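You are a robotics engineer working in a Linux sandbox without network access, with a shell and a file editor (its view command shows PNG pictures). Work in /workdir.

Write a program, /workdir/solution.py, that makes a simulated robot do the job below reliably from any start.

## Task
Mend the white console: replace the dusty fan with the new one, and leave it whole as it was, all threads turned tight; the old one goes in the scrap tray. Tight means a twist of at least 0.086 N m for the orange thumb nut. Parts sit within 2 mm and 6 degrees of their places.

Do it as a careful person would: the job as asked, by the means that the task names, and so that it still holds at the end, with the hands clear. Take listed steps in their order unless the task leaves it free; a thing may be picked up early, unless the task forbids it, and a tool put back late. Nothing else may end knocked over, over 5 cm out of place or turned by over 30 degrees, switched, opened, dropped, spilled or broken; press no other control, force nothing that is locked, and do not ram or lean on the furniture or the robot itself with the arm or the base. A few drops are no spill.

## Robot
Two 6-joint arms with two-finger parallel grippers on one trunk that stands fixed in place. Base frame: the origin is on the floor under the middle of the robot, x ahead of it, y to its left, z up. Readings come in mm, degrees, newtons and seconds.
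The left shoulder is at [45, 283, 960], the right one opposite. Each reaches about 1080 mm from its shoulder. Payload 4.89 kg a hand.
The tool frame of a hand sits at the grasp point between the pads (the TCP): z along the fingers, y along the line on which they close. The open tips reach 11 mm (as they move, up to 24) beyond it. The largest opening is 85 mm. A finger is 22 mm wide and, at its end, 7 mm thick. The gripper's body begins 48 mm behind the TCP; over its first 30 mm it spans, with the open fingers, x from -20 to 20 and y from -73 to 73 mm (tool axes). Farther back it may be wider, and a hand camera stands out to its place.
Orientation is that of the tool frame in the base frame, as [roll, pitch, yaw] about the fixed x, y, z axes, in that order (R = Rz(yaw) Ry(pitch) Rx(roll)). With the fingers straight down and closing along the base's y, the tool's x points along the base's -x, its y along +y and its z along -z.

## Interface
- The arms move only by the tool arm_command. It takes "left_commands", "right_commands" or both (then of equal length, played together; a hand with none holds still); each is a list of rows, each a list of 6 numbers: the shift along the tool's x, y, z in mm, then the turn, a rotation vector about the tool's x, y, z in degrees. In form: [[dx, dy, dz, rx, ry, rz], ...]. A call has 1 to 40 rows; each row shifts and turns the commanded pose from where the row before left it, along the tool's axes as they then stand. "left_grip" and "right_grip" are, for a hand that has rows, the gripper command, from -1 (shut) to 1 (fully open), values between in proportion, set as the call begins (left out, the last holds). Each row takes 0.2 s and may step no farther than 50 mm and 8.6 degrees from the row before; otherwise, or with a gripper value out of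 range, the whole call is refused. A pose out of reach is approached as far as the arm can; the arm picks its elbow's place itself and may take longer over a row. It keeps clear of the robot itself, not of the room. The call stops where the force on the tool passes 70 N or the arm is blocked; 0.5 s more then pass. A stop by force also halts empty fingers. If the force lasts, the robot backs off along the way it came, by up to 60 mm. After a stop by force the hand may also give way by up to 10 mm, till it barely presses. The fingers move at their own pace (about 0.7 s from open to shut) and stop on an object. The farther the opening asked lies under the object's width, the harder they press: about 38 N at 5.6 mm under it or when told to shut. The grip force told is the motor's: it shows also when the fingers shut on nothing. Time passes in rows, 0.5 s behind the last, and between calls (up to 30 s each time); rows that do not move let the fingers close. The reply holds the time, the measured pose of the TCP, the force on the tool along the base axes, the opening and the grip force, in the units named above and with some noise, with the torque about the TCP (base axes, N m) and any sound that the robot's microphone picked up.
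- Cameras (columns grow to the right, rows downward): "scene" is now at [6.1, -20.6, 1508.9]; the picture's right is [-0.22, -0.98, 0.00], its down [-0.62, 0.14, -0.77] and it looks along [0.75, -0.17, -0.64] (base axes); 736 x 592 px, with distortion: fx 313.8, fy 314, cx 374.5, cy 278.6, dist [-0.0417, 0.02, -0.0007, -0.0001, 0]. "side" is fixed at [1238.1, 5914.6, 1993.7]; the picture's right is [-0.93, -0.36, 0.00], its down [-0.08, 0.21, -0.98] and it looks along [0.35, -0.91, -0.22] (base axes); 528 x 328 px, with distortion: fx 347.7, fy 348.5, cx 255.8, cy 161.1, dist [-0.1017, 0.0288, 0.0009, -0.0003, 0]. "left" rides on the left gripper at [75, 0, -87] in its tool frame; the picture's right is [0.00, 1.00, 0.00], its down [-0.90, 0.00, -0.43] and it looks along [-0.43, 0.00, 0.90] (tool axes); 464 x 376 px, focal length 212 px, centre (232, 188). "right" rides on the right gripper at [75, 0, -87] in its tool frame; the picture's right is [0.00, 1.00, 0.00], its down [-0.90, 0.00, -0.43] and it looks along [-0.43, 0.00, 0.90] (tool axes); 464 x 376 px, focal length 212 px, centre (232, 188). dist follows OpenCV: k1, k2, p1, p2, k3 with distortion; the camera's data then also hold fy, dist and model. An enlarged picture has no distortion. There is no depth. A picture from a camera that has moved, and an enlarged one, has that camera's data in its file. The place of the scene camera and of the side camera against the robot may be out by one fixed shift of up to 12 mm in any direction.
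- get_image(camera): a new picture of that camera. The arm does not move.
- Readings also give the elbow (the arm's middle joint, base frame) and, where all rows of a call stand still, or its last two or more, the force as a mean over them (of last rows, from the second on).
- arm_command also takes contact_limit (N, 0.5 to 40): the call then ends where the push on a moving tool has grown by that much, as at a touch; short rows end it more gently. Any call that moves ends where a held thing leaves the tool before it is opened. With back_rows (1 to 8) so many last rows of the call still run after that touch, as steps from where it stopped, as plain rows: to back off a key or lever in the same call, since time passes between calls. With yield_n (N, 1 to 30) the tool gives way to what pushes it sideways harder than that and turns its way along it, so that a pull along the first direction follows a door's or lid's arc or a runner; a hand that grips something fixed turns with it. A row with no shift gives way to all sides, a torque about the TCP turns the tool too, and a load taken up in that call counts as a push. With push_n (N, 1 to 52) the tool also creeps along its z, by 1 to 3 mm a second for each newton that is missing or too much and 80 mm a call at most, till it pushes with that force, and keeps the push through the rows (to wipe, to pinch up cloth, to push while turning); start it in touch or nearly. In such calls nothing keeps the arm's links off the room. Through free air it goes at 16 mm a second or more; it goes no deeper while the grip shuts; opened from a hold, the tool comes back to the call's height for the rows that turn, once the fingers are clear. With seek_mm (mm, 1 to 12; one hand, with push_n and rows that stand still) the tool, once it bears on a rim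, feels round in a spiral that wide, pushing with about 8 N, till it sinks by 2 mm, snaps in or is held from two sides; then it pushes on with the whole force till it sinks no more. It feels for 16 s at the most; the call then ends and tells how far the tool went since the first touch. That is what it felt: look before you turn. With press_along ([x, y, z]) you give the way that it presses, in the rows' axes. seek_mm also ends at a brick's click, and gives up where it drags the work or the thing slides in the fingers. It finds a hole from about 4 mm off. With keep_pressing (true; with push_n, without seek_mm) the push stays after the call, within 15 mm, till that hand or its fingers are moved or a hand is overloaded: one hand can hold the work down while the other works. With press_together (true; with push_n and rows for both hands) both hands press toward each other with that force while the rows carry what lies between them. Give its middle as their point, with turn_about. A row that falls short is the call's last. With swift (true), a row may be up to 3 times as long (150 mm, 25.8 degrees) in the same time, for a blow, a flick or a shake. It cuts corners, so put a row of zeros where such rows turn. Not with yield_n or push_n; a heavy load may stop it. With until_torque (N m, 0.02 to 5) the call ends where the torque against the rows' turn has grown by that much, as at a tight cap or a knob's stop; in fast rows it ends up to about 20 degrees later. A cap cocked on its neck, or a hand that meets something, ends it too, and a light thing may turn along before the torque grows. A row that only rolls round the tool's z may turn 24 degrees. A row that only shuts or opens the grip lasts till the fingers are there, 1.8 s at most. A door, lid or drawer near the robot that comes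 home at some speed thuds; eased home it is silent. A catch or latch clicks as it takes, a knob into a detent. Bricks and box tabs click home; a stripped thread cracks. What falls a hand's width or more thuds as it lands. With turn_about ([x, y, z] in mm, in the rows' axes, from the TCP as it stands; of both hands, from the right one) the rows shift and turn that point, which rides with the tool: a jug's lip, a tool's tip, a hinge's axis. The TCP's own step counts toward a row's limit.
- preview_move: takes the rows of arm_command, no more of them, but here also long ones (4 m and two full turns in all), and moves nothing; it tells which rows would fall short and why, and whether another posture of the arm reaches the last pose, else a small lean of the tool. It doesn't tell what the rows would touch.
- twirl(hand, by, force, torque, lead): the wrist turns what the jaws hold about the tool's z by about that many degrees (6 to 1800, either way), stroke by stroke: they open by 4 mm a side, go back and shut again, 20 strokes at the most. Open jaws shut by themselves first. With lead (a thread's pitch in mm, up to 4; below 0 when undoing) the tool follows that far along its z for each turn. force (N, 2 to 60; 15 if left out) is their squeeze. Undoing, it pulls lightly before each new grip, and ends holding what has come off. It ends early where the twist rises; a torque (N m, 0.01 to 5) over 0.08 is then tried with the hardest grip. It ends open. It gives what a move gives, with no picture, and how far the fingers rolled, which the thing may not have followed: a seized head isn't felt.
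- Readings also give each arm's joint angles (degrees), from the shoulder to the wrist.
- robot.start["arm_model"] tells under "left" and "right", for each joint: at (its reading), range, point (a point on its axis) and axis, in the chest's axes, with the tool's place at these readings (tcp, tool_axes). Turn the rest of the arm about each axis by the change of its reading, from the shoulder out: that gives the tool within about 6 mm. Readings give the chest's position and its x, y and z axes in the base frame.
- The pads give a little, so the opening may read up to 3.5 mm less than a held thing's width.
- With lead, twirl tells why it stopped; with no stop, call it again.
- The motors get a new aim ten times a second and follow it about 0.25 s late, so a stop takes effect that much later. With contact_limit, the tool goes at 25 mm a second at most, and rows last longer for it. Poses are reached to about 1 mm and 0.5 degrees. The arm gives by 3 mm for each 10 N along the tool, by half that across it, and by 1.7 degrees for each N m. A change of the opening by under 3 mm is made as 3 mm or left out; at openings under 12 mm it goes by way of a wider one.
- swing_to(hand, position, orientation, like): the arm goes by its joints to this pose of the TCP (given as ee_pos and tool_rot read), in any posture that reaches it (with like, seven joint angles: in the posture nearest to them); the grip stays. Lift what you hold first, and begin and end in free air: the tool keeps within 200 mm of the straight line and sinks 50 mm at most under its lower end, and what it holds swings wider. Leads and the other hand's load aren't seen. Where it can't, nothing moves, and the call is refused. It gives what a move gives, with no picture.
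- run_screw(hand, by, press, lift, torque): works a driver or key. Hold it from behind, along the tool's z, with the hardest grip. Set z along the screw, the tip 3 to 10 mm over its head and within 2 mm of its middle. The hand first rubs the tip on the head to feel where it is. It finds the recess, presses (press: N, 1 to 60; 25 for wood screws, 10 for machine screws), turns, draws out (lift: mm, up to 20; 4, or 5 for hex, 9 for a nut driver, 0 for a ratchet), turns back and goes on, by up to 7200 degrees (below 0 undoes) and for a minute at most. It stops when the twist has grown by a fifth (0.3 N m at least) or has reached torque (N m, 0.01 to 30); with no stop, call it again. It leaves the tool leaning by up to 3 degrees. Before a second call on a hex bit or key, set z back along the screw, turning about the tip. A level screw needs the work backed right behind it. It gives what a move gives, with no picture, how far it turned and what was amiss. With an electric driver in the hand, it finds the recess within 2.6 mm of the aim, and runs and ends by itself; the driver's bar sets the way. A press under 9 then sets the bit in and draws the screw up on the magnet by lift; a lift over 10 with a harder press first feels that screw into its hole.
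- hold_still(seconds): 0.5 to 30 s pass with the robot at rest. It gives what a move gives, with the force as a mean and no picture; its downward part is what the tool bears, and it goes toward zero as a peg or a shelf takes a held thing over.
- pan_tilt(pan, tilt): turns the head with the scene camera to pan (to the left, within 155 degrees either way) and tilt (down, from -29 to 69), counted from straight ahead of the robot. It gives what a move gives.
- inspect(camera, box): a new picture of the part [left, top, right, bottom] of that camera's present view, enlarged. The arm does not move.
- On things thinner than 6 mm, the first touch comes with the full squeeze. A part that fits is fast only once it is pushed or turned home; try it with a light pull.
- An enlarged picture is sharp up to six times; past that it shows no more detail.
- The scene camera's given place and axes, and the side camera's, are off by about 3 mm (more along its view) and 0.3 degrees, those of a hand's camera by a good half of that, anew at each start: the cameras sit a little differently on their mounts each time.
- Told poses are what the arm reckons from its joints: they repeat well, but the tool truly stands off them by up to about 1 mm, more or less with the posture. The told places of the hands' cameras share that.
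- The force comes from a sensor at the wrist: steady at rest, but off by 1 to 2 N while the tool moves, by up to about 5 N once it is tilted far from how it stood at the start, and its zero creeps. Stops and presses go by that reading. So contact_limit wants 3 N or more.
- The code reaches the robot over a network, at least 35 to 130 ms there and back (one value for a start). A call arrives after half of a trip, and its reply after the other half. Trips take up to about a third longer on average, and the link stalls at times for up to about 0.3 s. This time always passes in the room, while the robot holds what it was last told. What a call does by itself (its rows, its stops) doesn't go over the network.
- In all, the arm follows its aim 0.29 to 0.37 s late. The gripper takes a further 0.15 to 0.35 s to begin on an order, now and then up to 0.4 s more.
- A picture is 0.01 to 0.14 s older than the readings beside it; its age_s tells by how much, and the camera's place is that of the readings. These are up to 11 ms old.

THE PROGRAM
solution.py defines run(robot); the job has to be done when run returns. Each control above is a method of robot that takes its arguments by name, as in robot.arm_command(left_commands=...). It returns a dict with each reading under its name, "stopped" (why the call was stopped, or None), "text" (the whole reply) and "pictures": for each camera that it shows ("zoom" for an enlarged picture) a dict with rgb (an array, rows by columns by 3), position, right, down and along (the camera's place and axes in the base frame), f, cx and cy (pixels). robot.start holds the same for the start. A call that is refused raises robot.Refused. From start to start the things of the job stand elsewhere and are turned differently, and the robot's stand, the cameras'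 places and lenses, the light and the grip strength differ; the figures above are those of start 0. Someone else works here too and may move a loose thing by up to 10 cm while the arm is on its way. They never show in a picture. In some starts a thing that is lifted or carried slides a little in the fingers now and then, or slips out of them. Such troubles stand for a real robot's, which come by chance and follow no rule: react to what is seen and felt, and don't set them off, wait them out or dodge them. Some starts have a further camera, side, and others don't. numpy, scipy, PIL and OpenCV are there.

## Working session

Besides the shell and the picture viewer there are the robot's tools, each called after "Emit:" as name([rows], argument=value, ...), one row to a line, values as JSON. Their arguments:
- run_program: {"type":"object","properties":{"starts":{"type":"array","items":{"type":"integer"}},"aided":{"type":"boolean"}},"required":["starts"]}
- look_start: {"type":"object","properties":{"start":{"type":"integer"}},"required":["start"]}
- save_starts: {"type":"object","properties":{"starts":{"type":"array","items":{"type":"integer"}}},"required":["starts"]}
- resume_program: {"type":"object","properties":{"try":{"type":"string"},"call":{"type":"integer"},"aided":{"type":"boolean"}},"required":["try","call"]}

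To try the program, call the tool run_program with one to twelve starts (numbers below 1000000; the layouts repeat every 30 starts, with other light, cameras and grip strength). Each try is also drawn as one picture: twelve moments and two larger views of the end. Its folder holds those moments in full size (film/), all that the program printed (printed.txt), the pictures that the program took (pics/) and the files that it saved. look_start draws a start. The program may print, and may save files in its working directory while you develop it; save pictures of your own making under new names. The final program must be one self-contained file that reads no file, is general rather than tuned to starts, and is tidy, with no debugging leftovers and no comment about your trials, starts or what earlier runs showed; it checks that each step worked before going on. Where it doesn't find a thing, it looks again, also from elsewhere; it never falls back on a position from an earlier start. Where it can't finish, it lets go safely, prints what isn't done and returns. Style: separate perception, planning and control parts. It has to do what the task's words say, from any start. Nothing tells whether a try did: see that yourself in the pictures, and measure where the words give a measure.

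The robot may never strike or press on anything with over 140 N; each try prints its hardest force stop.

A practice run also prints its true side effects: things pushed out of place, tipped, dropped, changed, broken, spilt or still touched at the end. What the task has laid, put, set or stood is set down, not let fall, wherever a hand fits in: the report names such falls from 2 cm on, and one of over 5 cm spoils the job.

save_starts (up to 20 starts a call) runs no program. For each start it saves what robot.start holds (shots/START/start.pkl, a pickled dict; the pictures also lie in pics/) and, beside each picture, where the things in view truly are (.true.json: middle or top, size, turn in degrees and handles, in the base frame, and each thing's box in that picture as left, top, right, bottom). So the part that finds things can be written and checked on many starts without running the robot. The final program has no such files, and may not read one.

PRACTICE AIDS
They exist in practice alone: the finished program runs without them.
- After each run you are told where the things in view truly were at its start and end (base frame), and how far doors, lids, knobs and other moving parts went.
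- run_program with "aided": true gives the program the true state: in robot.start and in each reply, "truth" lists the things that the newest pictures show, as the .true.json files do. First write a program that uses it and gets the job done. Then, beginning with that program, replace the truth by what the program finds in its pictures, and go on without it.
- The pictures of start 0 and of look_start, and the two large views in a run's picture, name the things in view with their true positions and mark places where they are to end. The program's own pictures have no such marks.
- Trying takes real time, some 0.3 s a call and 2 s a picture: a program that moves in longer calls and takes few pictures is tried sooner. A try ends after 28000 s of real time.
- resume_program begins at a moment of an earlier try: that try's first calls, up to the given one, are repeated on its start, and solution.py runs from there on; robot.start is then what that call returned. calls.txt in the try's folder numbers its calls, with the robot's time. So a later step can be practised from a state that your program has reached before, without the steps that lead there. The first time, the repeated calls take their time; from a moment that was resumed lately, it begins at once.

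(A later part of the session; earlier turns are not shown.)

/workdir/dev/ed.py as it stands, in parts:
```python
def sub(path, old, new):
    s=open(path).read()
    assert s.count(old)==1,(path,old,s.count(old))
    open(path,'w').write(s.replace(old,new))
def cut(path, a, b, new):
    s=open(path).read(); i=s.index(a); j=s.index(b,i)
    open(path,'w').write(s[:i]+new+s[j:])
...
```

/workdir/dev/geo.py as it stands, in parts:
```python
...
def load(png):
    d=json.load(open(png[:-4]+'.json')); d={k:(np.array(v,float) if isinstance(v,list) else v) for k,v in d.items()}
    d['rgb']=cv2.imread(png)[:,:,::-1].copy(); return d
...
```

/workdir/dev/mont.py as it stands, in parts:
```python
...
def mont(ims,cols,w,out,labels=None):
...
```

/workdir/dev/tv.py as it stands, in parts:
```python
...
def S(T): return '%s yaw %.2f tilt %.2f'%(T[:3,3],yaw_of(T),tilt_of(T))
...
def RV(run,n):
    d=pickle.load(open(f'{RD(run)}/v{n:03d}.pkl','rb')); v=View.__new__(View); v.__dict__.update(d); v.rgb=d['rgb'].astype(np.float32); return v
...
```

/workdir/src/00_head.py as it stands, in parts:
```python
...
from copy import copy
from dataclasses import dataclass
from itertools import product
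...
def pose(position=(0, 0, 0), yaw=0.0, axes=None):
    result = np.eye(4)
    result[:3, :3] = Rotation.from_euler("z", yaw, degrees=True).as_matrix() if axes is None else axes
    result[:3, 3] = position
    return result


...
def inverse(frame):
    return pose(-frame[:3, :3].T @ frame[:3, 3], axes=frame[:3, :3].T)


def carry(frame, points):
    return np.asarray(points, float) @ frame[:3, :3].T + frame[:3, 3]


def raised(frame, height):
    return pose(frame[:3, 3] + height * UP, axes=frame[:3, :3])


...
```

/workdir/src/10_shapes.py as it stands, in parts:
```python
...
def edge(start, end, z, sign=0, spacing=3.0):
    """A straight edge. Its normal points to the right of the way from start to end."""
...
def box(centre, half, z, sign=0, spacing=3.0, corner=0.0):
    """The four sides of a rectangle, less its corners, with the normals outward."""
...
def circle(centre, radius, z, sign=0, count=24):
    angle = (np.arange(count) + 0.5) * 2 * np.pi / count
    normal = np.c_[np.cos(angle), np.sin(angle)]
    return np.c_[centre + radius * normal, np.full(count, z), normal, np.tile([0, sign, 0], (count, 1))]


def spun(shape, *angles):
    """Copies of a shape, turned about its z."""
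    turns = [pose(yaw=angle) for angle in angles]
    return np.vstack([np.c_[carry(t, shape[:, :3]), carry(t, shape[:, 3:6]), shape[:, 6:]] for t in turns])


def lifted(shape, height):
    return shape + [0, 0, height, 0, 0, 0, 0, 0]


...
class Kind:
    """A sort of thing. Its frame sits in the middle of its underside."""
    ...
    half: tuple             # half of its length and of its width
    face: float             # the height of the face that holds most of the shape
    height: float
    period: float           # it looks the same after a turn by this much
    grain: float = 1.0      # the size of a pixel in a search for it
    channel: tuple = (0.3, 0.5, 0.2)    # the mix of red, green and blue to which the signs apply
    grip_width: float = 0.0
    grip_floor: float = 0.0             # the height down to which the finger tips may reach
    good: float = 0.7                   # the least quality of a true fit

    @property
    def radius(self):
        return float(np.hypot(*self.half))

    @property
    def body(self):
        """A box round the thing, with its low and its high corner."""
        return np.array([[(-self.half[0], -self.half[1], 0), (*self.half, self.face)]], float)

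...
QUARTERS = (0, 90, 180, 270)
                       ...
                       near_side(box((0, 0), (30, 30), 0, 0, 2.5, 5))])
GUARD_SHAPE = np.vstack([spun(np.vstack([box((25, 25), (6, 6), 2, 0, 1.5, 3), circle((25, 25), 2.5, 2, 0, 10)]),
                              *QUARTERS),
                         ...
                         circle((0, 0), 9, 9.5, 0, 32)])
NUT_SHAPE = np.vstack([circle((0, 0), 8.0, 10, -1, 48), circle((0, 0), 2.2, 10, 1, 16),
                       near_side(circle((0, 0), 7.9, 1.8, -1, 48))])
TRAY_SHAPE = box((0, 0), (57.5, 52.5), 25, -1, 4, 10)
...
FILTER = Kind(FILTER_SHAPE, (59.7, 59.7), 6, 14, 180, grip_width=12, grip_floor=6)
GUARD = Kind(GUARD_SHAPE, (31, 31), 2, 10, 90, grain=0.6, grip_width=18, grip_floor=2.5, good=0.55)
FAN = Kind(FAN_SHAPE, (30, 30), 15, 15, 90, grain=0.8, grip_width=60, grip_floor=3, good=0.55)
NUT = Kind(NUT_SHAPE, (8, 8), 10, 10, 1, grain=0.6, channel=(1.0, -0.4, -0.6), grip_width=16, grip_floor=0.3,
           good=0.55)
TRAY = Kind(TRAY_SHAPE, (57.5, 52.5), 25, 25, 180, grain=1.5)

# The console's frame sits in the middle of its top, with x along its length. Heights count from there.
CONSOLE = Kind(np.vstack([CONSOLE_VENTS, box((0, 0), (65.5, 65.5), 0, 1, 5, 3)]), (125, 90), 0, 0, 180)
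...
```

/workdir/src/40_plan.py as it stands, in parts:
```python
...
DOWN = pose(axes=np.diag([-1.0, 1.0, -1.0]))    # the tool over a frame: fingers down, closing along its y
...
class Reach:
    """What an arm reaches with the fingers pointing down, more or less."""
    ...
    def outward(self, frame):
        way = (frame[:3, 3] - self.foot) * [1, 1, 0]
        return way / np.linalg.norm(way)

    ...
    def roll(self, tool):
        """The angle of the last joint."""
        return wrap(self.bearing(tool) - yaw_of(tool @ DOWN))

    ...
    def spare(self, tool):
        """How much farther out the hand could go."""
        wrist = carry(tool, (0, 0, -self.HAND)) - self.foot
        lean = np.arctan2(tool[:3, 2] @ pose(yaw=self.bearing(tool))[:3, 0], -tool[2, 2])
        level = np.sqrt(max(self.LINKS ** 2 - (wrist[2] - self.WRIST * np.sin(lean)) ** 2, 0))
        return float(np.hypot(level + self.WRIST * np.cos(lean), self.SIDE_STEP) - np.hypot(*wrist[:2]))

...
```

```bash
cd /workdir && cat dev/debug.py dev/resume.py dev/build.sh dev/drop.sh dev/tv.py; ls dev dev/ex; ls runs | tail -30
```

```text
# ---- development only
import pickle as _pk, os as _os, traceback as _tb, time as _time
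_log = open("log.txt", "w", buffering=1); _n = [0]; _t = [0]; _calls = [0]
np.set_printoptions(precision=2, suppress=True, linewidth=200)
def _S(T): return '%s y%.2f t%.2f' % (T[:3, 3], yaw_of(T), tilt_of(T))
_J = [None]; _seen = set(); _T = [None]
def _C(T):
    j = _J[0]
    return _S(T if j is None or j.console is None else inverse(j.console) @ T)
def L(*a): print(*a, file=_log)
class _Robot:
    def __init__(s, r): s.r = r; s.start = r.start; s.Refused = r.Refused
    def __getattr__(s, n):
        f = getattr(s.r, n)
        def call(**k):
            rep = f(**k); _calls[0] += 1
            if 't' in rep: _t[0] = rep['t']
            if 'right_ee_pos' in rep:
                rows = k.get('right_commands', [])
                T = pose(rep['right_ee_pos'], axes=Rotation.from_euler('xyz', rep['right_tool_rot'], degrees=True).as_matrix())
                extra = [l for l in rep['text'].split('\n') if not l.startswith(('t:', 'left_', 'right_', 'chest', 'head pan', 'stopped in row', 'left joints', 'right joints'))]
                L('  #%d t%.0f %s n%d %s' % (_calls[0], rep['t'], '' if n == 'arm_command' else n, len(rows), {a[-6:]: round(b, 2) for a, b in k.items() if not isinstance(b, (list, str))}),
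                  _C(T @ DOWN), 'j%.0f' % rep['right_joint angles'][-1], 'F', rep['right_contact_force'], 'Tz', rep['right_ft_torque'][2], 'w', rep['right_width'], rep['right_finger_force'], (rep['stopped'] or '').replace('(right hand): ','').replace('the force on the tool changed by as much as was asked','touch').split('; the commanded')[0][:150], *extra)
            if rep.get('truth'): _T[0] = rep['truth']
            for x in rep.get('truth') or []:
                if 'centre' in x and any(w in x['name'] for w in ('fan', 'nut', 'guard', 'filter', 'tray', 'white')):
                    key = (x['name'], tuple(x['centre']), x.get('yaw'), x.get('tilt'))
                    if key not in _seen:
                        _seen.add(key); j = _J[0]
                        T = pose((*x['centre'][:2], x['foot_top_z'][0]), x.get('yaw') or 0)
                        L('      TRUE', x['name'], _C(T), 'tilt', x.get('tilt'), {a: b for a, b in x.items() if a not in ('name', 'centre', 'yaw', 'tilt', 'foot_top_z', 'size', 'box')})
            return rep
        return call
_look = Arm.look
def look(self, points=None):
    v = _look(self, points); _n[0] += 1; v.n = _n[0]
    j = _J[0]
    _pk.dump(dict(v.__dict__, rgb=np.clip(v.rgb, 0, 255).astype(np.uint8), console=j.console, truth=_T[0], held=self.held, load=self.load and self.load.name), open('v%03d.pkl' % v.n, 'wb'))
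    L('  #%d view %d%s' % (_calls[0], v.n, '' if points is None else ' zoom'))
    return v
Arm.look = look
_locate = locate
_names = {id(globals()[n]): n for n in 'HATCH FILTER GUARD FAN NUT TRAY CONSOLE CLOSED_CONSOLE'.split()}
def locate(view, kind, guesses, *a, **k):
    t = _time.process_time(); fs = _locate(view, kind, guesses, *a, **k)
    if not fs: L('    fit none'); return fs
    _pk.dump((getattr(view, 'n', 0), _names[id(kind)], guesses, a, k, [(f.place, f.quality, f.seen) for f in fs], view.screens), open('fits.pkl', 'ab'))
    L('    fit v%d %s' % (getattr(view, 'n', 0), _names[id(kind)]), _C(fs[0].place), 'vs guess', untwist(inverse(guesses[0]) @ fs[0].place), 'q', [round(f.merit, 2) for f in fs[:4]], 'seen %.2f' % fs[0].seen, '%.1fs' % (_time.process_time() - t))
    return fs
def _trace(name):
    f = getattr(Job, name)
    def g(self, *a, **k):
        L('%s %s t%.0f #%d' % (name, ' '.join(x.name for x in a if isinstance(x, Part)), _t[0], _calls[0]))
        try: r = f(self, *a, **k)
        except (Mishap, Unfinished) as e:
            L('!!', name, type(e).__name__, e); raise
        if name == 'measure_console': L('   console', _S(self.console), 'cam', untwist(self.arm.camera_error), 'bal', self.arm.balance)
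        if name == 'survey': L('   ', [(p.name, _C(s)) for p, s in self.spots.items()], _C(self.tray.place), _C(self.new_fan.place))
        if name in ('measure_held', 'close_on'): L('    held', untwist(grasp_of(self.arm.load.kind) @ self.arm.held))
        return r
    setattr(Job, name, g)
for _name in 'find_console measure_console survey find take close_on measure_held set_down take_out lay_aside scrap lower_over_seat examine put_in unscrew screw_on tighten check let_go'.split():
    if hasattr(Job, _name): _trace(_name)
_init = Job.__init__
def _i(self, robot): _J[0] = self; _init(self, robot)
Job.__init__ = _i
_steps = Job.steps
_RESUME = None; _EXPERIMENT = None
_PF = ('seat', 'place', 'seated', 'dropped')
def _state(j):
    a = j.arm; ix = lambda p: None if p is None else j.parts.index(p)
    st = j.robot.start
    start = {k: v for k, v in st.items() if k not in ('pictures', 'truth')}
    start['pictures'] = {'right': dict(st['pictures']['right'], rgb=np.zeros(np.shape(st['pictures']['right']['rgb']), np.uint8))}
    return dict(call=_calls[0], start=start, console=j.console, spots={ix(p): s for p, s in j.spots.items()}, parts=[{k: getattr(p, k) for k in _PF} for p in j.parts],
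                arm=dict(camera_error=a.camera_error, balance=a.balance, held=a.held), load=ix(a.load))
def _restore(j, s):
    j.console = s['console']; j.spots = {j.parts[i]: v for i, v in s['spots'].items()}
    for p, d in zip(j.parts, s['parts']): p.__dict__.update(d)
    j.arm.__dict__.update(s['arm']); j.arm.load = None if s['load'] is None else j.parts[s['load']]
def steps(self):
    out = []
    def wrapped(i, f):
        def g(*a):
            if not _os.path.exists('state%02d.pkl' % i):
                _pk.dump(dict(_state(self), step=i), open('state%02d.pkl' % i, 'wb')); L('STEP %d call %d' % (i, _calls[0]))
            return f(*a)
        return g
    out = [(s[0], wrapped(i, s[1]), *s[2:]) for i, s in enumerate(_steps(self))]
    if _RESUME:
        _restore(self, _RESUME); self.arm.note(self.robot.r.start); out = out[_RESUME['step']:_RESUME.get('end')]
    if _EXPERIMENT: return [('experiment', _EXPERIMENT, self)]
    return out
Job.steps = steps
_run = run
def run(robot):
    r = _Robot(robot)
    if _RESUME: r.start = _RESUME['start']; _calls[0] = _RESUME['call']
    try: _run(r)
    except Exception: _tb.print_exc(); _tb.print_exc(file=_log)
    print('time', _t[0], 'calls', _calls[0], 'views', _n[0])
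def _true(name, near=None):
    c = [x for x in _T[0] if name in x['name'] and 'centre' in x]
    if not c: return 'unseen'
    near = _J[0].arm.tool if near is None else near
    x = min(c, key=lambda x: np.hypot(*(np.array(x['centre'][:2]) - near[:2, 3])))
    return '%s tilt %s' % (_C(pose((*x['centre'][:2], x['foot_top_z'][0]), x.get('yaw') or 0)), x.get('tilt'))
_TN = {'hatch': 'fan hatch', 'dust filter': 'dust filter', 'guard': 'fan guard', 'new fan': 'new fan', 'dusty fan': 'dusty fan', 'first nut': 'thumb nut', 'second nut': 'thumb nut', 'scrap tray': 'scrap tray'}
"""resume.py RUN STEP [END] [experiment file]: builds solution.py to go on from that step"""
import sys,glob,pickle,zlib,base64,subprocess,os
os.chdir('/workdir'); subprocess.run(['dev/build.sh'])
d=glob.glob(f'runs/{sys.argv[1]}*')[0]
s=pickle.load(open(f'{d}/state{int(sys.argv[2]):02d}.pkl','rb'))
rest=sys.argv[3:]
if rest and rest[0].isdigit(): s['end']=int(rest.pop(0))
with open('solution.py','a') as f:
    f.write('\nimport zlib as _z, base64 as _b\n_RESUME = _pk.loads(_z.decompress(_b.b64decode(%r)))\n'%base64.b64encode(zlib.compress(pickle.dumps(s))))
    if rest: f.write(open(rest[0]).read())
print('try',os.path.basename(d),'call',s['call'])
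#!/bin/sh
cd /workdir
python3 - <<'PY'
import glob
open('solution.py','w').write('\n\n\n'.join(open(f).read().strip('\n') for f in sorted(glob.glob('src/[0-9]*.py')))+'\n')
PY
[ "$1" = clean ] || cat dev/debug.py >> solution.py
python3 -m py_compile solution.py && python3 -m pyflakes solution.py 2>/dev/null | head -20
awk 'length>120 && !/^# ----/ {print FILENAME": "FNR" too long"}' src/*.py
wc -l solution.py
#!/bin/sh
# drop.sh RUN STEP 'part expr' '[(u,v,moving),...]'
cd /workdir
cp dev/ex/drop_base.py dev/ex/drop.py
cat >> dev/ex/drop.py <<PY
def _EXPERIMENT(job):
    print('tray', _C(job.tray.place), 'fan', _C(job.new_fan.place))
    for a in $4: _drop(job, $3, *a)
    job.attempt(job.lay_aside)
PY
python3 dev/resume.py $1 $2 dev/ex/drop.py
import os,sys,time,glob,pickle; sys.path.insert(0,'dev')
exec(''.join(open(f).read() for f in sorted(glob.glob('src/[0-9]*.py'))))
from geo import pk,truth; from mont import mont
np.set_printoptions(precision=2,suppress=True,linewidth=170)
def V(tag,d='g18',corr=np.eye(4)):
    p=pk(tag,d); return View(p,camera_pose(p)@corr,pose(p['tcp'],axes=p['R']),p['w'])
def overlay(v,kind,place,k=2):
    im=cv2.resize(np.clip(255*(v.rgb[:,:,::-1]/255)**.8,0,255).astype(np.uint8),None,fx=k,fy=k,interpolation=cv2.INTER_CUBIC)
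    pts,px,ac,w=match_edges(v,kind,place,0.5); pr=v.project(carry(place,pts))
    for a,b,n,ww in zip(pr,px,ac,w):
        good=ww>0 and abs((a-b)@n)<max(.7,.25*v.pixels_per_mm(place[:3,3]))
        cv2.circle(im,tuple(((a+.5)*k*16-8).astype(int)),20,(0,255,0) if good else (0,0,255),-1,cv2.LINE_AA,4)
    return im
def S(T): return '%s yaw %.2f tilt %.2f'%(T[:3,3],yaw_of(T),tilt_of(T))
def start_views(s):
    st=pickle.load(open(f'shots/{s}/start.pkl','rb')); out={}
    for n,p in st['pictures'].items():
        tool=None
        if n in('left','right'): tool=pose(st[n+'_ee_pos'],axes=Rotation.from_euler('xyz',st[n+'_tool_rot'],degrees=True).as_matrix())
        out[n]=View(p,None,tool,85)
    return st,out
def RD(run): return f'runs/{run}' if os.path.isdir(f'runs/{run}') else sorted(glob.glob(f'runs/{run}*'))[0]
def RV(run,n):
    d=pickle.load(open(f'{RD(run)}/v{n:03d}.pkl','rb')); v=View.__new__(View); v.__dict__.update(d); v.rgb=d['rgb'].astype(np.float32); return v
def FITS(run):
    f=open(f'{RD(run)}/fits.pkl','rb'); out=[]
    while True:
        try: out.append(pickle.load(f))
        except EOFError: return out
def show(run,ns,cols=3,w=620,refit=False):
    F=FITS(run); ims=[];L=[]
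    for n in ns:
        v=RV(run,n); fs=[f for f in F if f[0]==n]
        if not fs: ims.append(np.clip(255*(v.rgb[:,:,::-1]/255)**.8,0,255).astype(np.uint8)); L.append(str(n)); continue
        _,name,gs,a,k,res,scr=fs[-1]; kind=globals()[name]; v.screens=scr; place=res[0][0]; q=res[0][1]
        if refit: f=locate(v,kind,gs,*a,**k)[0]; place,q=f.place,f.quality
        ims.append(overlay(v,kind,place)); L.append('%d %s %.2f'%(n,name,q))
    mont(ims,cols,w,'dev/t.png',L)
dev:
build.sh
cal.pkl
debug.py
drop.sh
ed.py
ex
fl
full
g12
g18
geo.py
grips.py
lg
lib0.py
mont.py
resume.py
scenes0.png
scenes1.png
scenes2.png
slides.py
src_bak_a
sum.py
t.png
t1.py
t10.py
t2.py
t3.py
t4.py
t5.py
t6.py
t7.py
t8.py
t9.py
tv.py
tz

dev/ex:
drop.py
drop_base.py
nutgrip.py
nutseek.py
ramp.py
reach.py
seekall.py
039_start45
039_start49
039_start50
039_start51
039_start52
040_start51
041_start53
041_start54
041_start55
041_start56
041_start58
041_start59
041_start60
041_start61
041_start62
041_start63
041_start64
041_start65
042_start66
042_start67
042_start68
042_start69
042_start70
042_start71
042_start72
042_start73
042_start74
042_start75
042_start76
042_start77
```

```bash
cd /workdir && ls runs/042_start73 | head -40; sed -n 110,150p runs/042_start73/calls.txt | cut -c1-200; grep -n "" runs/042_start73/log.txt | sed -n '1,5p' | cut -c1-200; cat runs/042_start73/printed.txt | head -40
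```

```text
calls.txt
film
film.png
fits.pkl
log.txt
pics
printed.txt
solution.py
state00.pkl
state01.pkl
state02.pkl
state03.pkl
state04.pkl
state05.pkl
state06.pkl
v001.pkl
v002.pkl
v003.pkl
v004.pkl
v005.pkl
v006.pkl
v007.pkl
v008.pkl
v009.pkl
v010.pkl
v011.pkl
v012.pkl
v013.pkl
v014.pkl
v015.pkl
v016.pkl
v017.pkl
v018.pkl
v019.pkl
v020.pkl
v021.pkl
v022.pkl
v023.pkl
v024.pkl
v025.pkl
110 251.2 s arm_command
111 252.3 s arm_command
112 254.1 s arm_command
113 255.4 s arm_command
114 258.2 s arm_command
115 260.4 s arm_command
116 261.9 s arm_command
117 265.5 s arm_command
118 266.8 s arm_command
119 268.0 s arm_command
120 269.5 s arm_command
121 271.5 s arm_command
122 271.6 s get_image
123 271.9 s inspect
124 273.9 s arm_command
125 276.6 s arm_command
126 278.4 s arm_command
127 279.7 s arm_command
128 281.0 s arm_command
129 282.9 s arm_command
130 284.1 s arm_command
131 286.5 s arm_command
132 288.2 s arm_command
133 288.3 s get_image
134 294.0 s arm_command
135 294.2 s inspect
136 295.7 s arm_command
137 295.9 s inspect
138 298.8 s arm_command
139 303.1 s arm_command
140 304.9 s arm_command
141 306.2 s arm_command
142 307.7 s arm_command
143 309.2 s arm_command
144 310.5 s arm_command
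145 312.0 s arm_command
146 312.2 s inspect
147 313.7 s arm_command
148 313.9 s inspect
149 317.3 s arm_command
150 321.7 s arm_command
1:STEP 0 call 0
2:find_console  t0 #0
3:  #1 t1  n0 {} [ 517.4 -215.8 1088.4] y-0.00 t0.00 j9 F [0.2, 0.0, 0.3] Tz -0.01 w 85.2 0.1 
4:      TRUE new fan [520. 134. 750.] y48.00 t0.00 tilt 0 {}
5:      TRUE fan hatch [746.  -4. 812.] y-45.00 t0.00 tilt 0 {}
Setback: the guard slipped out of the fingers.
Setback: the fingers did not get hold of the guard.
Setback: the fingers did not get hold of the guard.
Setback: the fingers did not get hold of the guard.
Setback: the fingers did not get hold of the guard.
Setback: the fingers did not get hold of the guard.
Setback: the fingers did not get hold of the guard.
Stopped: the fingers did not get hold of the guard. Not done: take out the guard; put the dusty fan in the scrap tray; fit the new fan; fit the guard; fit the second nut; fit the first nut; fit the dust filter; fit the hatch; check the work.
time 402.4 calls 199 views 29
```

```bash
cd /workdir && awk '/STEP 6/,0' runs/042_start73/log.txt | cut -c1-230 | head -70
```

```text
STEP 6 call 119
take_out guard t268 #119
take guard t268 #119
  #120 t270  n3 {} [-163.54  -19.81   50.83] y-0.21 t0.29 j78 F [0.0, 0.0, 0.3] Tz -0.02 w 26.8 0.0 
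  #121 t272  n6 {'t_grip': 1.0} [ 0.4   0.67 49.63] y0.09 t0.32 j66 F [-0.5, -0.1, 0.3] Tz 0.0 w 85.2 0.1 
  #122 view 15
    fit v15 CONSOLE [-0.12  0.33  0.02] y0.01 t0.02 vs guess [-0.12  0.33  0.02  0.02 -0.    0.01] q [1.0, 0.89, 0.85, 0.81] seen 0.96 0.1s
  #123 view 16 zoom
    fit v16 GUARD [  0.1   -0.01 -27.01] y-0.03 t0.14 vs guess [ 0.1  -0.01 -0.01 -0.   -0.14 -0.03] q [0.88, 0.37, 0.36] seen 1.00 0.1s
close_on guard t272 #123
  #124 t274  n3 {'t_grip': -0.32} [ 0.31  0.29 49.71] y0.08 t0.33 j66 F [-0.5, 0.4, 0.4] Tz -0.01 w 29.2 0.0 
  #125 t277  n10 {'_limit': 6} [-0.2  -0.2  11.91] y0.08 t0.46 j66 F [0.4, 0.2, 1.1] Tz 0.0 w 29.2 0.0 
  #126 t278  n5 {'_limit': 6} [-0.3  -0.29  0.81] y0.08 t0.38 j66 F [-0.7, 0.5, 0.7] Tz 0.01 w 29.2 0.1 
  #127 t280  n1 {'t_grip': -0.54} [-0.3  -0.29  0.71] y0.08 t0.38 j66 F [-0.3, 0.8, 1.0] Tz 0.01 w 19.2 0.0 
  #128 t281  n1 {'t_grip': -1.0} [-0.3  -0.29  0.91] y0.08 t0.46 j66 F [-0.3, 0.3, 1.1] Tz 0.0 w 17.6 42.7 
      TRUE fan guard [ -0.01   0.44 -26.69] y-0.12 t0.17 tilt 0 {}
      TRUE dusty fan [ -0.75  -0.3  -41.69] y-0.12 t0.17 tilt 0 {}
    held [ 0.51  0.   -0.22 -0.   -0.1  -0.  ]
  #129 t283  n6 {'_limit': 16.0} [-0.12 -0.13 15.01] y0.08 t0.38 j66 F [0.0, 0.5, -0.4] Tz -0.02 w 17.6 43.0 
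      TRUE fan guard [ -0.68  -0.25 -12.69] y-0.12 t0.17 tilt 0 {}
  #130 t284  n2 {} [ 0.17  0.01 49.81] y0.08 t0.38 j66 F [0.1, 0.1, 0.3] Tz -0.01 w 17.6 43.1 
      TRUE fan guard [ 0.11  0.52 22.31] y-0.12 t0.17 tilt 0 {}
lay_aside  t284 #130
  #131 t286  n11 {} [-374.84   19.33   50.25] y0.08 t0.07 j94 F [-0.1, -0.2, 0.6] Tz 0.0 w 0.0 31.9 stopped in row 9 the held thing left the tool heard: thud
      TRUE fan guard [-316.16   11.65  -66.98] y1.88 t0.17 tilt 180 {}
!! lay_aside Mishap the guard slipped out of the fingers
!! take_out Mishap the guard slipped out of the fingers
take_out guard t286 #131
take guard t286 #131
find guard t286 #131
  #132 t288  n5 {'t_grip': 1.0} [-374.15   19.96  160.95] y0.08 t0.35 j93 F [0.1, 0.0, 0.4] Tz 0.0 w 85.2 0.0 
  #133 view 17
    fit v17 GUARD [-313.34   12.61  -65.26] y0.99 t2.32 vs guess [97.97 -5.43 12.03 -1.73 -1.57  0.96] q [0.82, 0.81, 0.81, 0.6] seen 1.00 1.1s
examine guard t288 #133
  #134 t294  n6 {'t_grip': 1.0} [-237.53   13.25   51.84] y1.08 t0.33 j83 F [-0.3, -0.2, 0.0] Tz 0.01 w 85.2 0.1 
  #135 view 18 zoom
  #136 t296  n4 {'t_grip': 1.0} [-313.55   13.48   50.01] y0.98 t0.17 j88 F [0.0, -0.4, 0.1] Tz 0.01 w 85.2 0.0 
  #137 view 19 zoom
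    fit v18 GUARD [-315.39   12.07  -59.33] y1.73 t0.87 vs guess [-2.07 -0.52 17.95 -0.77 -0.15  0.74] q [0.8, 0.79, 0.79, 0.79] seen 1.00 0.6s
    fit v19 GUARD [-315.03   11.92  -59.62] y1.70 t0.17 vs guess [-1.72 -0.67 17.66  0.12 -0.3   0.72] q [0.79, 0.79, 0.79, 0.79] seen 1.00 0.6s
close_on guard t296 #137
  #138 t299  n3 {'t_grip': -0.32} [-314.32   11.85   50.72] y1.48 t0.26 j88 F [0.2, -0.1, 0.9] Tz -0.01 w 29.2 0.1 
  #139 t303  n18 {'_limit': 6} [-314.99   11.94  -21.28] y1.48 t0.26 j88 F [0.3, 0.5, 1.1] Tz 0.02 w 29.2 0.1 
  #140 t305  n5 {'_limit': 6} [-314.73   11.92  -32.18] y1.48 t0.26 j88 F [0.3, 0.2, 1.1] Tz 0.01 w 29.2 0.1 
  #141 t306  n1 {'t_grip': -0.54} [-314.8    12.13  -31.08] y1.48 t0.24 j88 F [0.3, 0.0, 0.7] Tz 0.0 w 19.2 0.0 
  #142 t308  n1 {'t_grip': -1.0} [-314.73   12.06  -31.18] y1.48 t0.26 j88 F [0.5, 0.2, 0.8] Tz 0.0 w 0.0 32.4 
  #143 t309  n1 {'t_grip': -0.32} [-314.8    12.13  -31.18] y1.48 t0.24 j88 F [0.7, 0.1, 0.9] Tz 0.0 w 28.9 0.1 
!! close_on Mishap the fingers did not get hold of the guard
!! take Mishap the fingers did not get hold of the guard
!! take_out Mishap the fingers did not get hold of the guard
take_out guard t309 #143
take guard t309 #143
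find guard t309 #143
examine guard t309 #143
  #144 t310  n3 {} [-314.89   11.99   50.52] y1.48 t0.24 j88 F [0.3, 0.1, 0.3] Tz -0.01 w 28.9 0.0 
  #145 t312  n4 {'t_grip': 1.0} [-239.22   14.66   50.64] y1.68 t0.21 j82 F [-0.2, 0.4, 0.0] Tz -0.02 w 85.2 0.1 
  #146 view 20 zoom
  #147 t314  n4 {'t_grip': 1.0} [-315.31   12.     51.02] y2.08 t0.30 j87 F [0.1, -0.4, 0.4] Tz -0.01 w 85.2 0.1 
  #148 view 21 zoom
    fit v20 GUARD [-315.74   11.98  -59.42] y1.74 t1.08 vs guess [-0.71  0.09  7.87 -0.95 -0.39  0.03] q [0.79, 0.79, 0.79, 0.79] seen 1.00 0.5s
    fit v21 GUARD [-315.56   11.95  -59.3 ] y1.72 t0.22 vs guess [-0.53  0.05  7.98 -0.02 -0.33  0.02] q [0.81, 0.81, 0.81, 0.81] seen 1.00 0.5s
close_on guard t314 #148
  #149 t317  n3 {'t_grip': -0.32} [-315.24   11.78   50.82] y1.58 t0.44 j88 F [-0.1, -0.1, 0.5] Tz -0.02 w 28.9 0.0 
  #150 t322  n18 {'_limit': 6} [-315.34   12.15  -20.18] y1.58 t0.30 j88 F [-0.3, 0.0, 1.0] Tz 0.0 w 28.9 0.0 
  #151 t324  n5 {'_limit': 6} [-315.43   11.92  -31.18] y1.58 t0.30 j88 F [0.4, 0.6, 0.7] Tz 0.0 w 28.9 0.1 
  #152 t325  n1 {'t_grip': -0.54} [-315.43   11.92  -31.18] y1.58 t0.30 j88 F [0.2, 0.3, 1.1] Tz 0.0 w 19.6 0.1 
  #153 t326  n1 {'t_grip': -1.0} [-315.43   11.92  -31.18] y1.58 t0.30 j88 F [0.0, 0.6, 0.9] Tz 0.0 w 0.0 34.2 
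  #154 t328  n1 {'t_grip': -0.32} [-315.43   11.92  -31.18] y1.58 t0.30 j88 F [0.1, 0.4, 1.0] Tz 0.01 w 28.9 0.0 
!! close_on Mishap the fingers did not get hold of the guard
!! take Mishap the fingers did not get hold of the guard
```

```bash
cd /workdir && python3 - <<'E'
exec(open('dev/tv.py').read())
ims=[np.clip(255*(RV('042_start73',n).rgb[:,:,::-1]/255)**.8,0,255).astype(np.uint8) for n in (14,15,16,17,18,19)]
mont(ims,3,620,'dev/t.png',[str(n) for n in (14,15,16,17,18,19)])
E
```

```text
(no output)
```

View /workdir/dev/t.png

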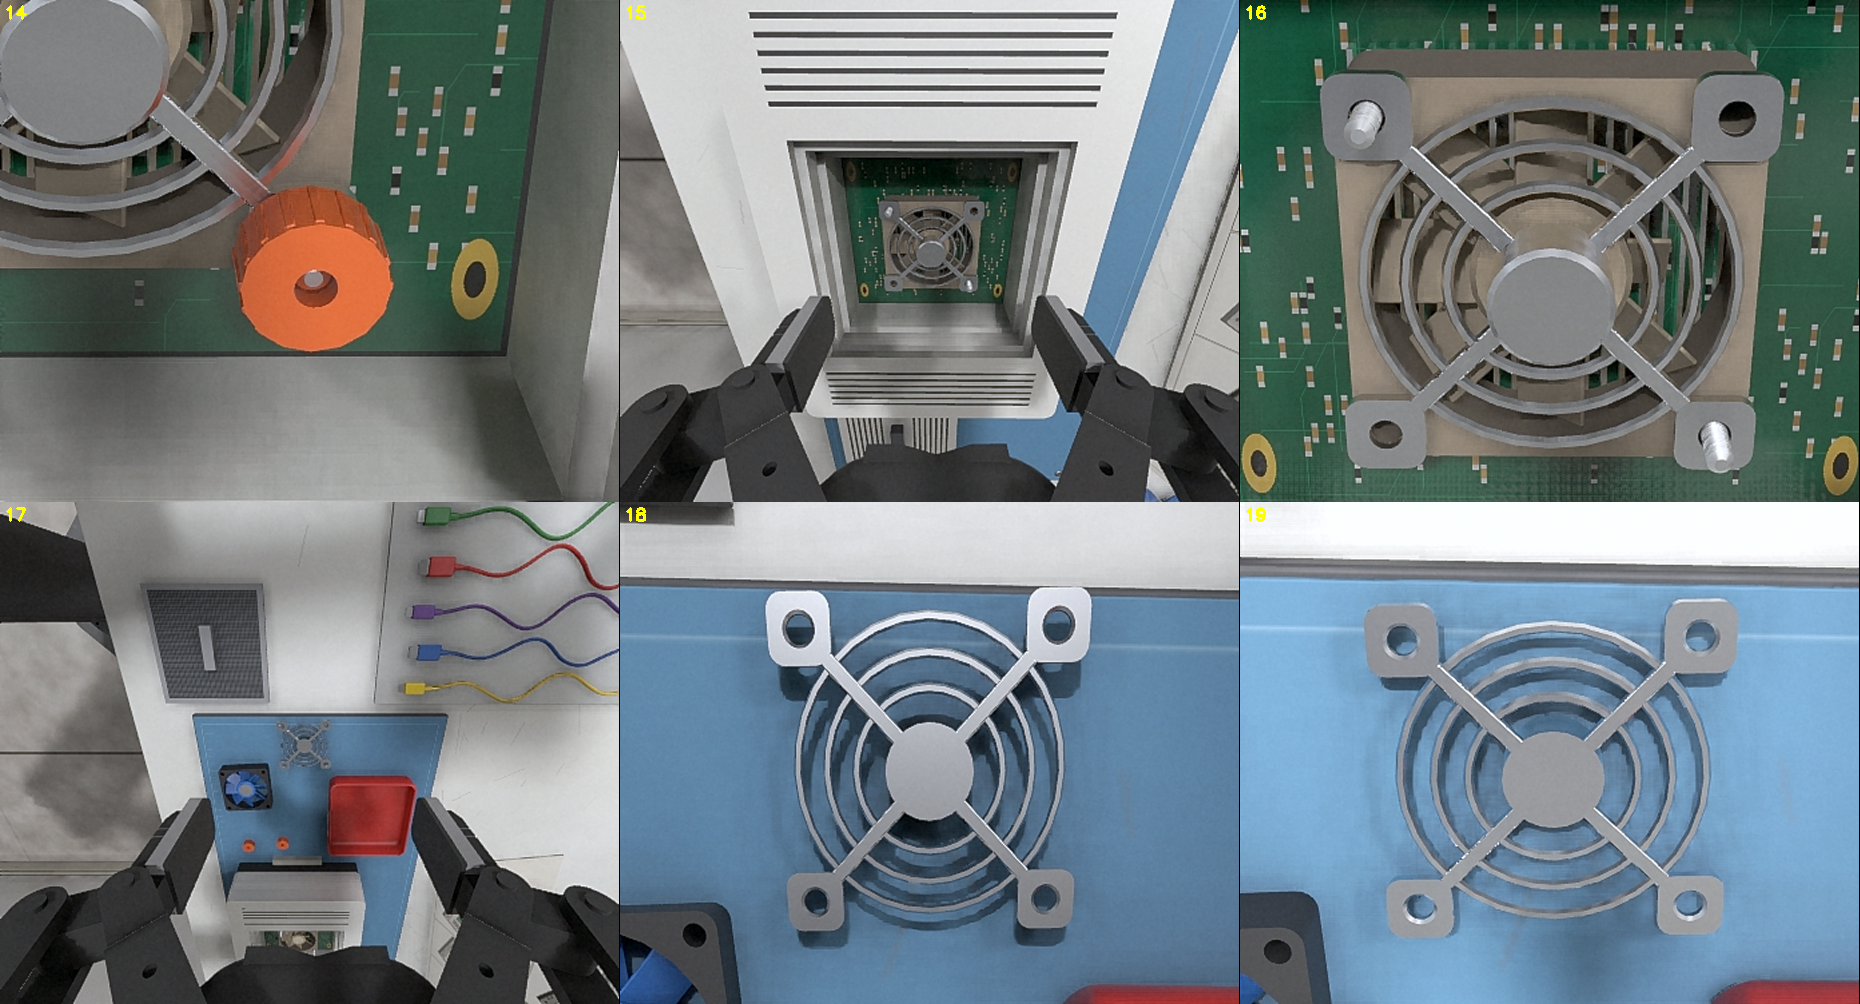

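```bash
cd /workdir && python3 - <<'E'
exec(open('dev/tv.py').read())
seen={}
for d in sorted(glob.glob('runs/0[34]*_start*')):
    s=int(d.split('start')[1])%30
    try: st=pickle.load(open(d+'/state02.pkl','rb'))
    except Exception: continue
    seen[s]=st
for s,st in sorted(seen.items()):
    c=st['console']; l=Reach(st['start'],'left'); r=Reach(st['start'],'right')
    p=c@pose((-250,0,160)); o=l.outward(p); yaw=np.degrees(np.arctan2(-o[1],-o[0]))
    p=pose(p[:3,3],yaw); tool=raised(p,25)@DOWN
    w=carry(inverse(c),p[:3,3]-o*(41+242)); w2=carry(inverse(c),p[:3,3]-o*(41+242+70))
    print(s,S(c),'| st',p[:3,3].round(),'dl %.0f'%np.linalg.norm((p[:3,3]-l.foot)[:2]),'spare %.0f'%r.spare(raised(tool,70)),'roll %.0f'%r.roll(tool),'lwrist',w.round(),w2.round())
print(l.foot,r.foot)
E
```

```text
0 [ 710.99 -109.71  818.02] yaw -45.10 tilt 0.11 | st [534.  68. 978.] dl 591 spare 166 roll -109 lwrist [-530.  -42.  161.] [-599.  -52.  161.]
1 [781.47 -38.41 818.31] yaw -45.11 tilt 0.12 | st [605. 138. 979.] dl 614 spare 66 roll -117 lwrist [-519.  -86.  160.] [-586. -108.  160.]
2 [781.34 -39.34 817.7 ] yaw -44.90 tilt 0.09 | st [604. 137. 977.] dl 613 spare 68 roll -117 lwrist [-520.  -85.  160.] [-587. -106.  160.]
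3 [ 781.39 -180.2   817.81] yaw -45.17 tilt 0.05 | st [605.  -3. 978.] dl 690 spare 160 roll -116 lwrist [-531.  -36.  160.] [-600.  -45.  160.]
4 [ 852.35 -110.13  817.8 ] yaw -44.74 tilt 0.09 | st [675.  66. 977.] dl 709 spare 63 roll -122 lwrist [-524.  -72.  160.] [-591.  -90.  160.]
5 [ 424.95 -479.95  817.71] yaw -90.19 tilt 0.06 | st [ 426. -230.  978.] dl 746 spare 434 roll -111 lwrist [-496. -140.  160.] [-557. -174.  160.]
6 [710.99 -39.21 818.22] yaw -45.09 tilt 0.04 | st [535. 138. 978.] dl 552 spare 114 roll -110 lwrist [-524.  -70.  160.] [-592.  -88.  160.]
7 [816.6   -3.44 817.31] yaw -45.06 tilt 0.05 | st [640. 174. 977.] dl 630 spare 17 roll -121 lwrist [-512. -106.  160.] [-577. -132.  160.]
8 [ 852.02 -108.79  817.92] yaw -45.00 tilt 0.08 | st [675.  68. 978.] dl 709 spare 62 roll -122 lwrist [-523.  -74.  160.] [-591.  -93.  160.]
9 [746.26 -73.95 818.11] yaw -44.91 tilt 0.09 | st [569. 102. 978.] dl 600 spare 117 roll -113 lwrist [-526.  -63.  160.] [-594.  -79.  160.]
10 [745.76  -3.38 816.93] yaw -45.14 tilt 0.12 | st [570. 174. 977.] dl 566 spare 64 roll -115 lwrist [-517.  -94.  159.] [-583. -117.  159.]
11 [745.49  67.04 817.51] yaw -44.89 tilt 0.12 | st [568. 244. 977.] dl 538 spare 11 roll -118 lwrist [-505. -123.  160.] [-568. -154.  160.]
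12 [852.62 -39.27 818.  ] yaw -44.95 tilt 0.19 | st [675. 137. 977.] dl 677 spare 17 roll -122 lwrist [-515.  -98.  161.] [-581. -122.  161.]
13 [746.15  -3.52 817.8 ] yaw -44.90 tilt 0.14 | st [569. 173. 977.] dl 565 spare 66 roll -115 lwrist [-518.  -92.  161.] [-584. -115.  161.]
14 [ 710.17 -108.86  817.7 ] yaw -44.83 tilt 0.09 | st [533.  68. 977.] dl 590 spare 168 roll -109 lwrist [-530.  -40.  160.] [-599.  -50.  161.]
15 [ 746.07 -145.08  818.32] yaw -45.09 tilt 0.11 | st [569.  32. 978.] dl 641 spare 166 roll -112 lwrist [-530.  -38.  160.] [-600.  -48.  160.]
16 [816.7  -74.09 818.02] yaw -45.01 tilt 0.11 | st [640. 102. 978.] dl 661 spare 66 roll -119 lwrist [-522.  -79.  160.] [-589.  -99.  160.]
17 [710.5  -38.54 818.03] yaw -45.04 tilt 0.05 | st [534. 138. 978.] dl 551 spare 114 roll -110 lwrist [-524.  -70.  160.] [-592.  -87.  160.]
18 [ 425.07 -530.34  818.2 ] yaw -90.10 tilt 0.08 | st [ 426. -281.  979.] dl 790 spare 455 roll -117 lwrist [-501. -131.  160.] [-563. -164.  160.]
19 [ 710.5  -109.39  817.72] yaw -44.98 tilt 0.06 | st [534.  67. 978.] dl 591 spare 167 roll -109 lwrist [-530.  -41.  160.] [-599.  -51.  160.]
20 [745.78  -3.47 817.51] yaw -44.99 tilt 0.05 | st [569. 173. 978.] dl 566 spare 65 roll -115 lwrist [-517.  -93.  160.] [-584. -116.  160.]
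21 [ 425.38 -480.68  817.9 ] yaw -89.84 tilt 0.03 | st [ 425. -231.  978.] dl 746 spare 436 roll -111 lwrist [-497. -138.  160.] [-558. -172.  160.]
22 [ 425.52 -530.34  818.31] yaw -89.75 tilt 0.09 | st [ 424. -280.  978.] dl 789 spare 457 roll -117 lwrist [-502. -129.  160.] [-564. -161.  160.]
23 [ 781.23 -110.13  817.9 ] yaw -44.89 tilt 0.08 | st [604.  67. 978.] dl 649 spare 117 roll -116 lwrist [-527.  -58.  160.] [-595.  -73.  160.]
24 [746.09  -3.65 817.62] yaw -45.03 tilt 0.11 | st [570. 173. 978.] dl 566 spare 65 roll -115 lwrist [-517.  -93.  160.] [-583. -116.  159.]
25 [710.64  31.72 818.  ] yaw -44.88 tilt 0.07 | st [533. 208. 978.] dl 519 spare 60 roll -113 lwrist [-515. -100.  160.] [-580. -125.  160.]
26 [ 745.98 -144.63  818.01] yaw -44.88 tilt 0.16 | st [569.  31. 979.] dl 640 spare 166 roll -112 lwrist [-531.  -37.  159.] [-600.  -46.  159.]
27 [710.97 -39.08 817.9 ] yaw -44.99 tilt 0.06 | st [534. 138. 978.] dl 552 spare 115 roll -110 lwrist [-524.  -69.  160.] [-592.  -87.  160.]
28 [ 747.4 -145.8  818.2] yaw -45.05 tilt 0.15 | st [570.  31. 978.] dl 642 spare 165 roll -113 lwrist [-530.  -38.  160.] [-600.  -48.  160.]
29 [ 781.08 -109.53  818.1 ] yaw -45.06 tilt 0.04 | st [605.  67. 978.] dl 649 spare 115 roll -116 lwrist [-527.  -60.  160.] [-595.  -74.  160.]
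[ 59.8 419.9 959.9] [  59.8 -420.1  959.9]
```

View /workdir/dev/scenes0.png

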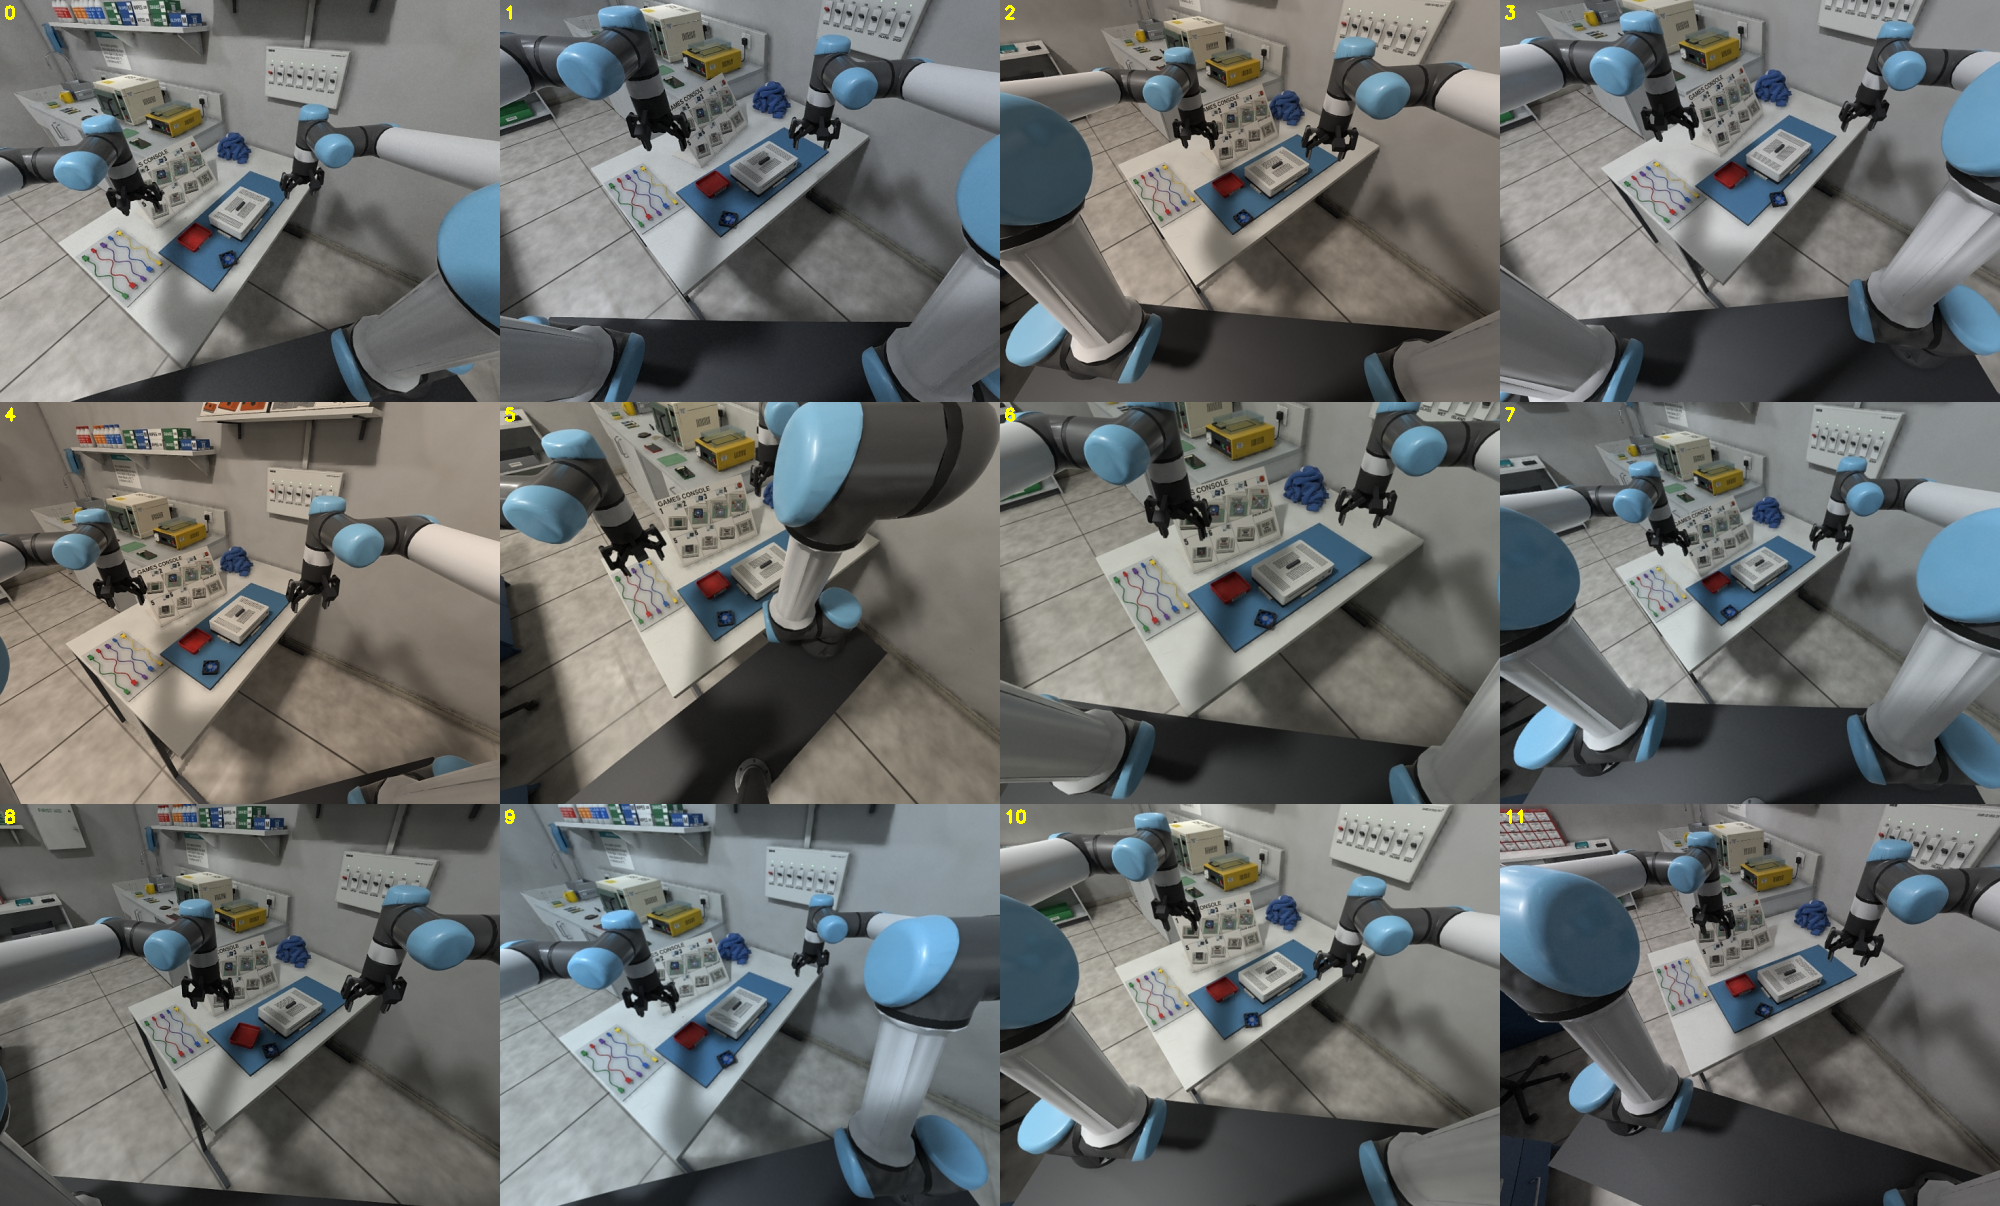

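```bash
cd /workdir && rm -rf dev/src_bak_b && cp -r src dev/src_bak_b && cat dev/ed.py && python3 - <<'E'
exec(open('dev/ed.py').read())
sub(S,'''    good: float = 0.7                   # the least quality of a true fit
''','''    good: float = 0.7                   # the least quality of a true fit
    thickness: float = 0.0              # of its rim, which ends at the face
''')
cut(S,'GUARD_SHAPE = ','NUT_SHAPE = ','''GUARD_WIRES = np.vstack([spun(np.vstack([box((25, 25), (6, 6), 2, 0, 1.5, 3), circle((25, 25), 2.5, 2, 0, 10)]),
                              *QUARTERS),
                         spun(np.vstack([edge((12, 1.5), (27, 1.5), 2, 0, 2), edge((12, -1.5), (27, -1.5), 2, 0, 2)]),
                              45, 135, 225, 315),
                         *[circle((0, 0), r + side, 1.85, 0, 20) for r in (15, 21, 27) for side in (-0.6, 0.4)]])
GUARD_SHAPE = np.vstack([GUARD_WIRES, circle((0, 0), 9, 9.5, 0, 32)])
UPTURNED_GUARD_SHAPE = lifted(np.vstack([GUARD_WIRES, circle((0, 0), 9, 2, 0, 32)]), 8)
''')
sub(S,'''grip_width=18, grip_floor=2.5, good=0.55)
''','''grip_width=18, grip_floor=2.5, good=0.55, thickness=2)
UPTURNED_GUARD = replace(GUARD, shape=UPTURNED_GUARD_SHAPE, face=10, grip_width=55)
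''')
sub(S,'''grip_width=60, grip_floor=3, good=0.55)
''','''grip_width=60, grip_floor=3, good=0.55, thickness=15)
UPTURNED_FAN = replace(FAN)
''')
sub(S,'''TRAY = Kind(TRAY_SHAPE, (57.5, 52.5), 25, 25, 180, grain=1.5)
''','''TRAY = Kind(TRAY_SHAPE, (57.5, 52.5), 25, 25, 180, grain=1.5)
REVERSE = {GUARD: UPTURNED_GUARD, UPTURNED_GUARD: GUARD, FAN: UPTURNED_FAN, UPTURNED_FAN: FAN}
''')
sub(H,'from dataclasses import dataclass','from dataclasses import dataclass, replace')
E
grep -n "REVERSE\|UPTURNED" src/*.py
```

```text
def sub(path, old, new):
    s=open(path).read()
    assert s.count(old)==1,(path,old,s.count(old))
    open(path,'w').write(s.replace(old,new))
def cut(path, a, b, new):
    s=open(path).read(); i=s.index(a); j=s.index(b,i)
    open(path,'w').write(s[:i]+new+s[j:])
H='src/00_head.py'; S='src/10_shapes.py'; V='src/20_vision.py'; T='src/30_spot.py'; P='src/40_plan.py'; A='src/50_arm.py'; J='src/60_job.py'
src/10_shapes.py:105:UPTURNED_GUARD_SHAPE = lifted(np.vstack([GUARD_WIRES, circle((0, 0), 9, 2, 0, 32)]), 8)
src/10_shapes.py:113:UPTURNED_GUARD = replace(GUARD, shape=UPTURNED_GUARD_SHAPE, face=10, grip_width=55)
src/10_shapes.py:115:UPTURNED_FAN = replace(FAN)
src/10_shapes.py:119:REVERSE = {GUARD: UPTURNED_GUARD, UPTURNED_GUARD: GUARD, FAN: UPTURNED_FAN, UPTURNED_FAN: FAN}
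```

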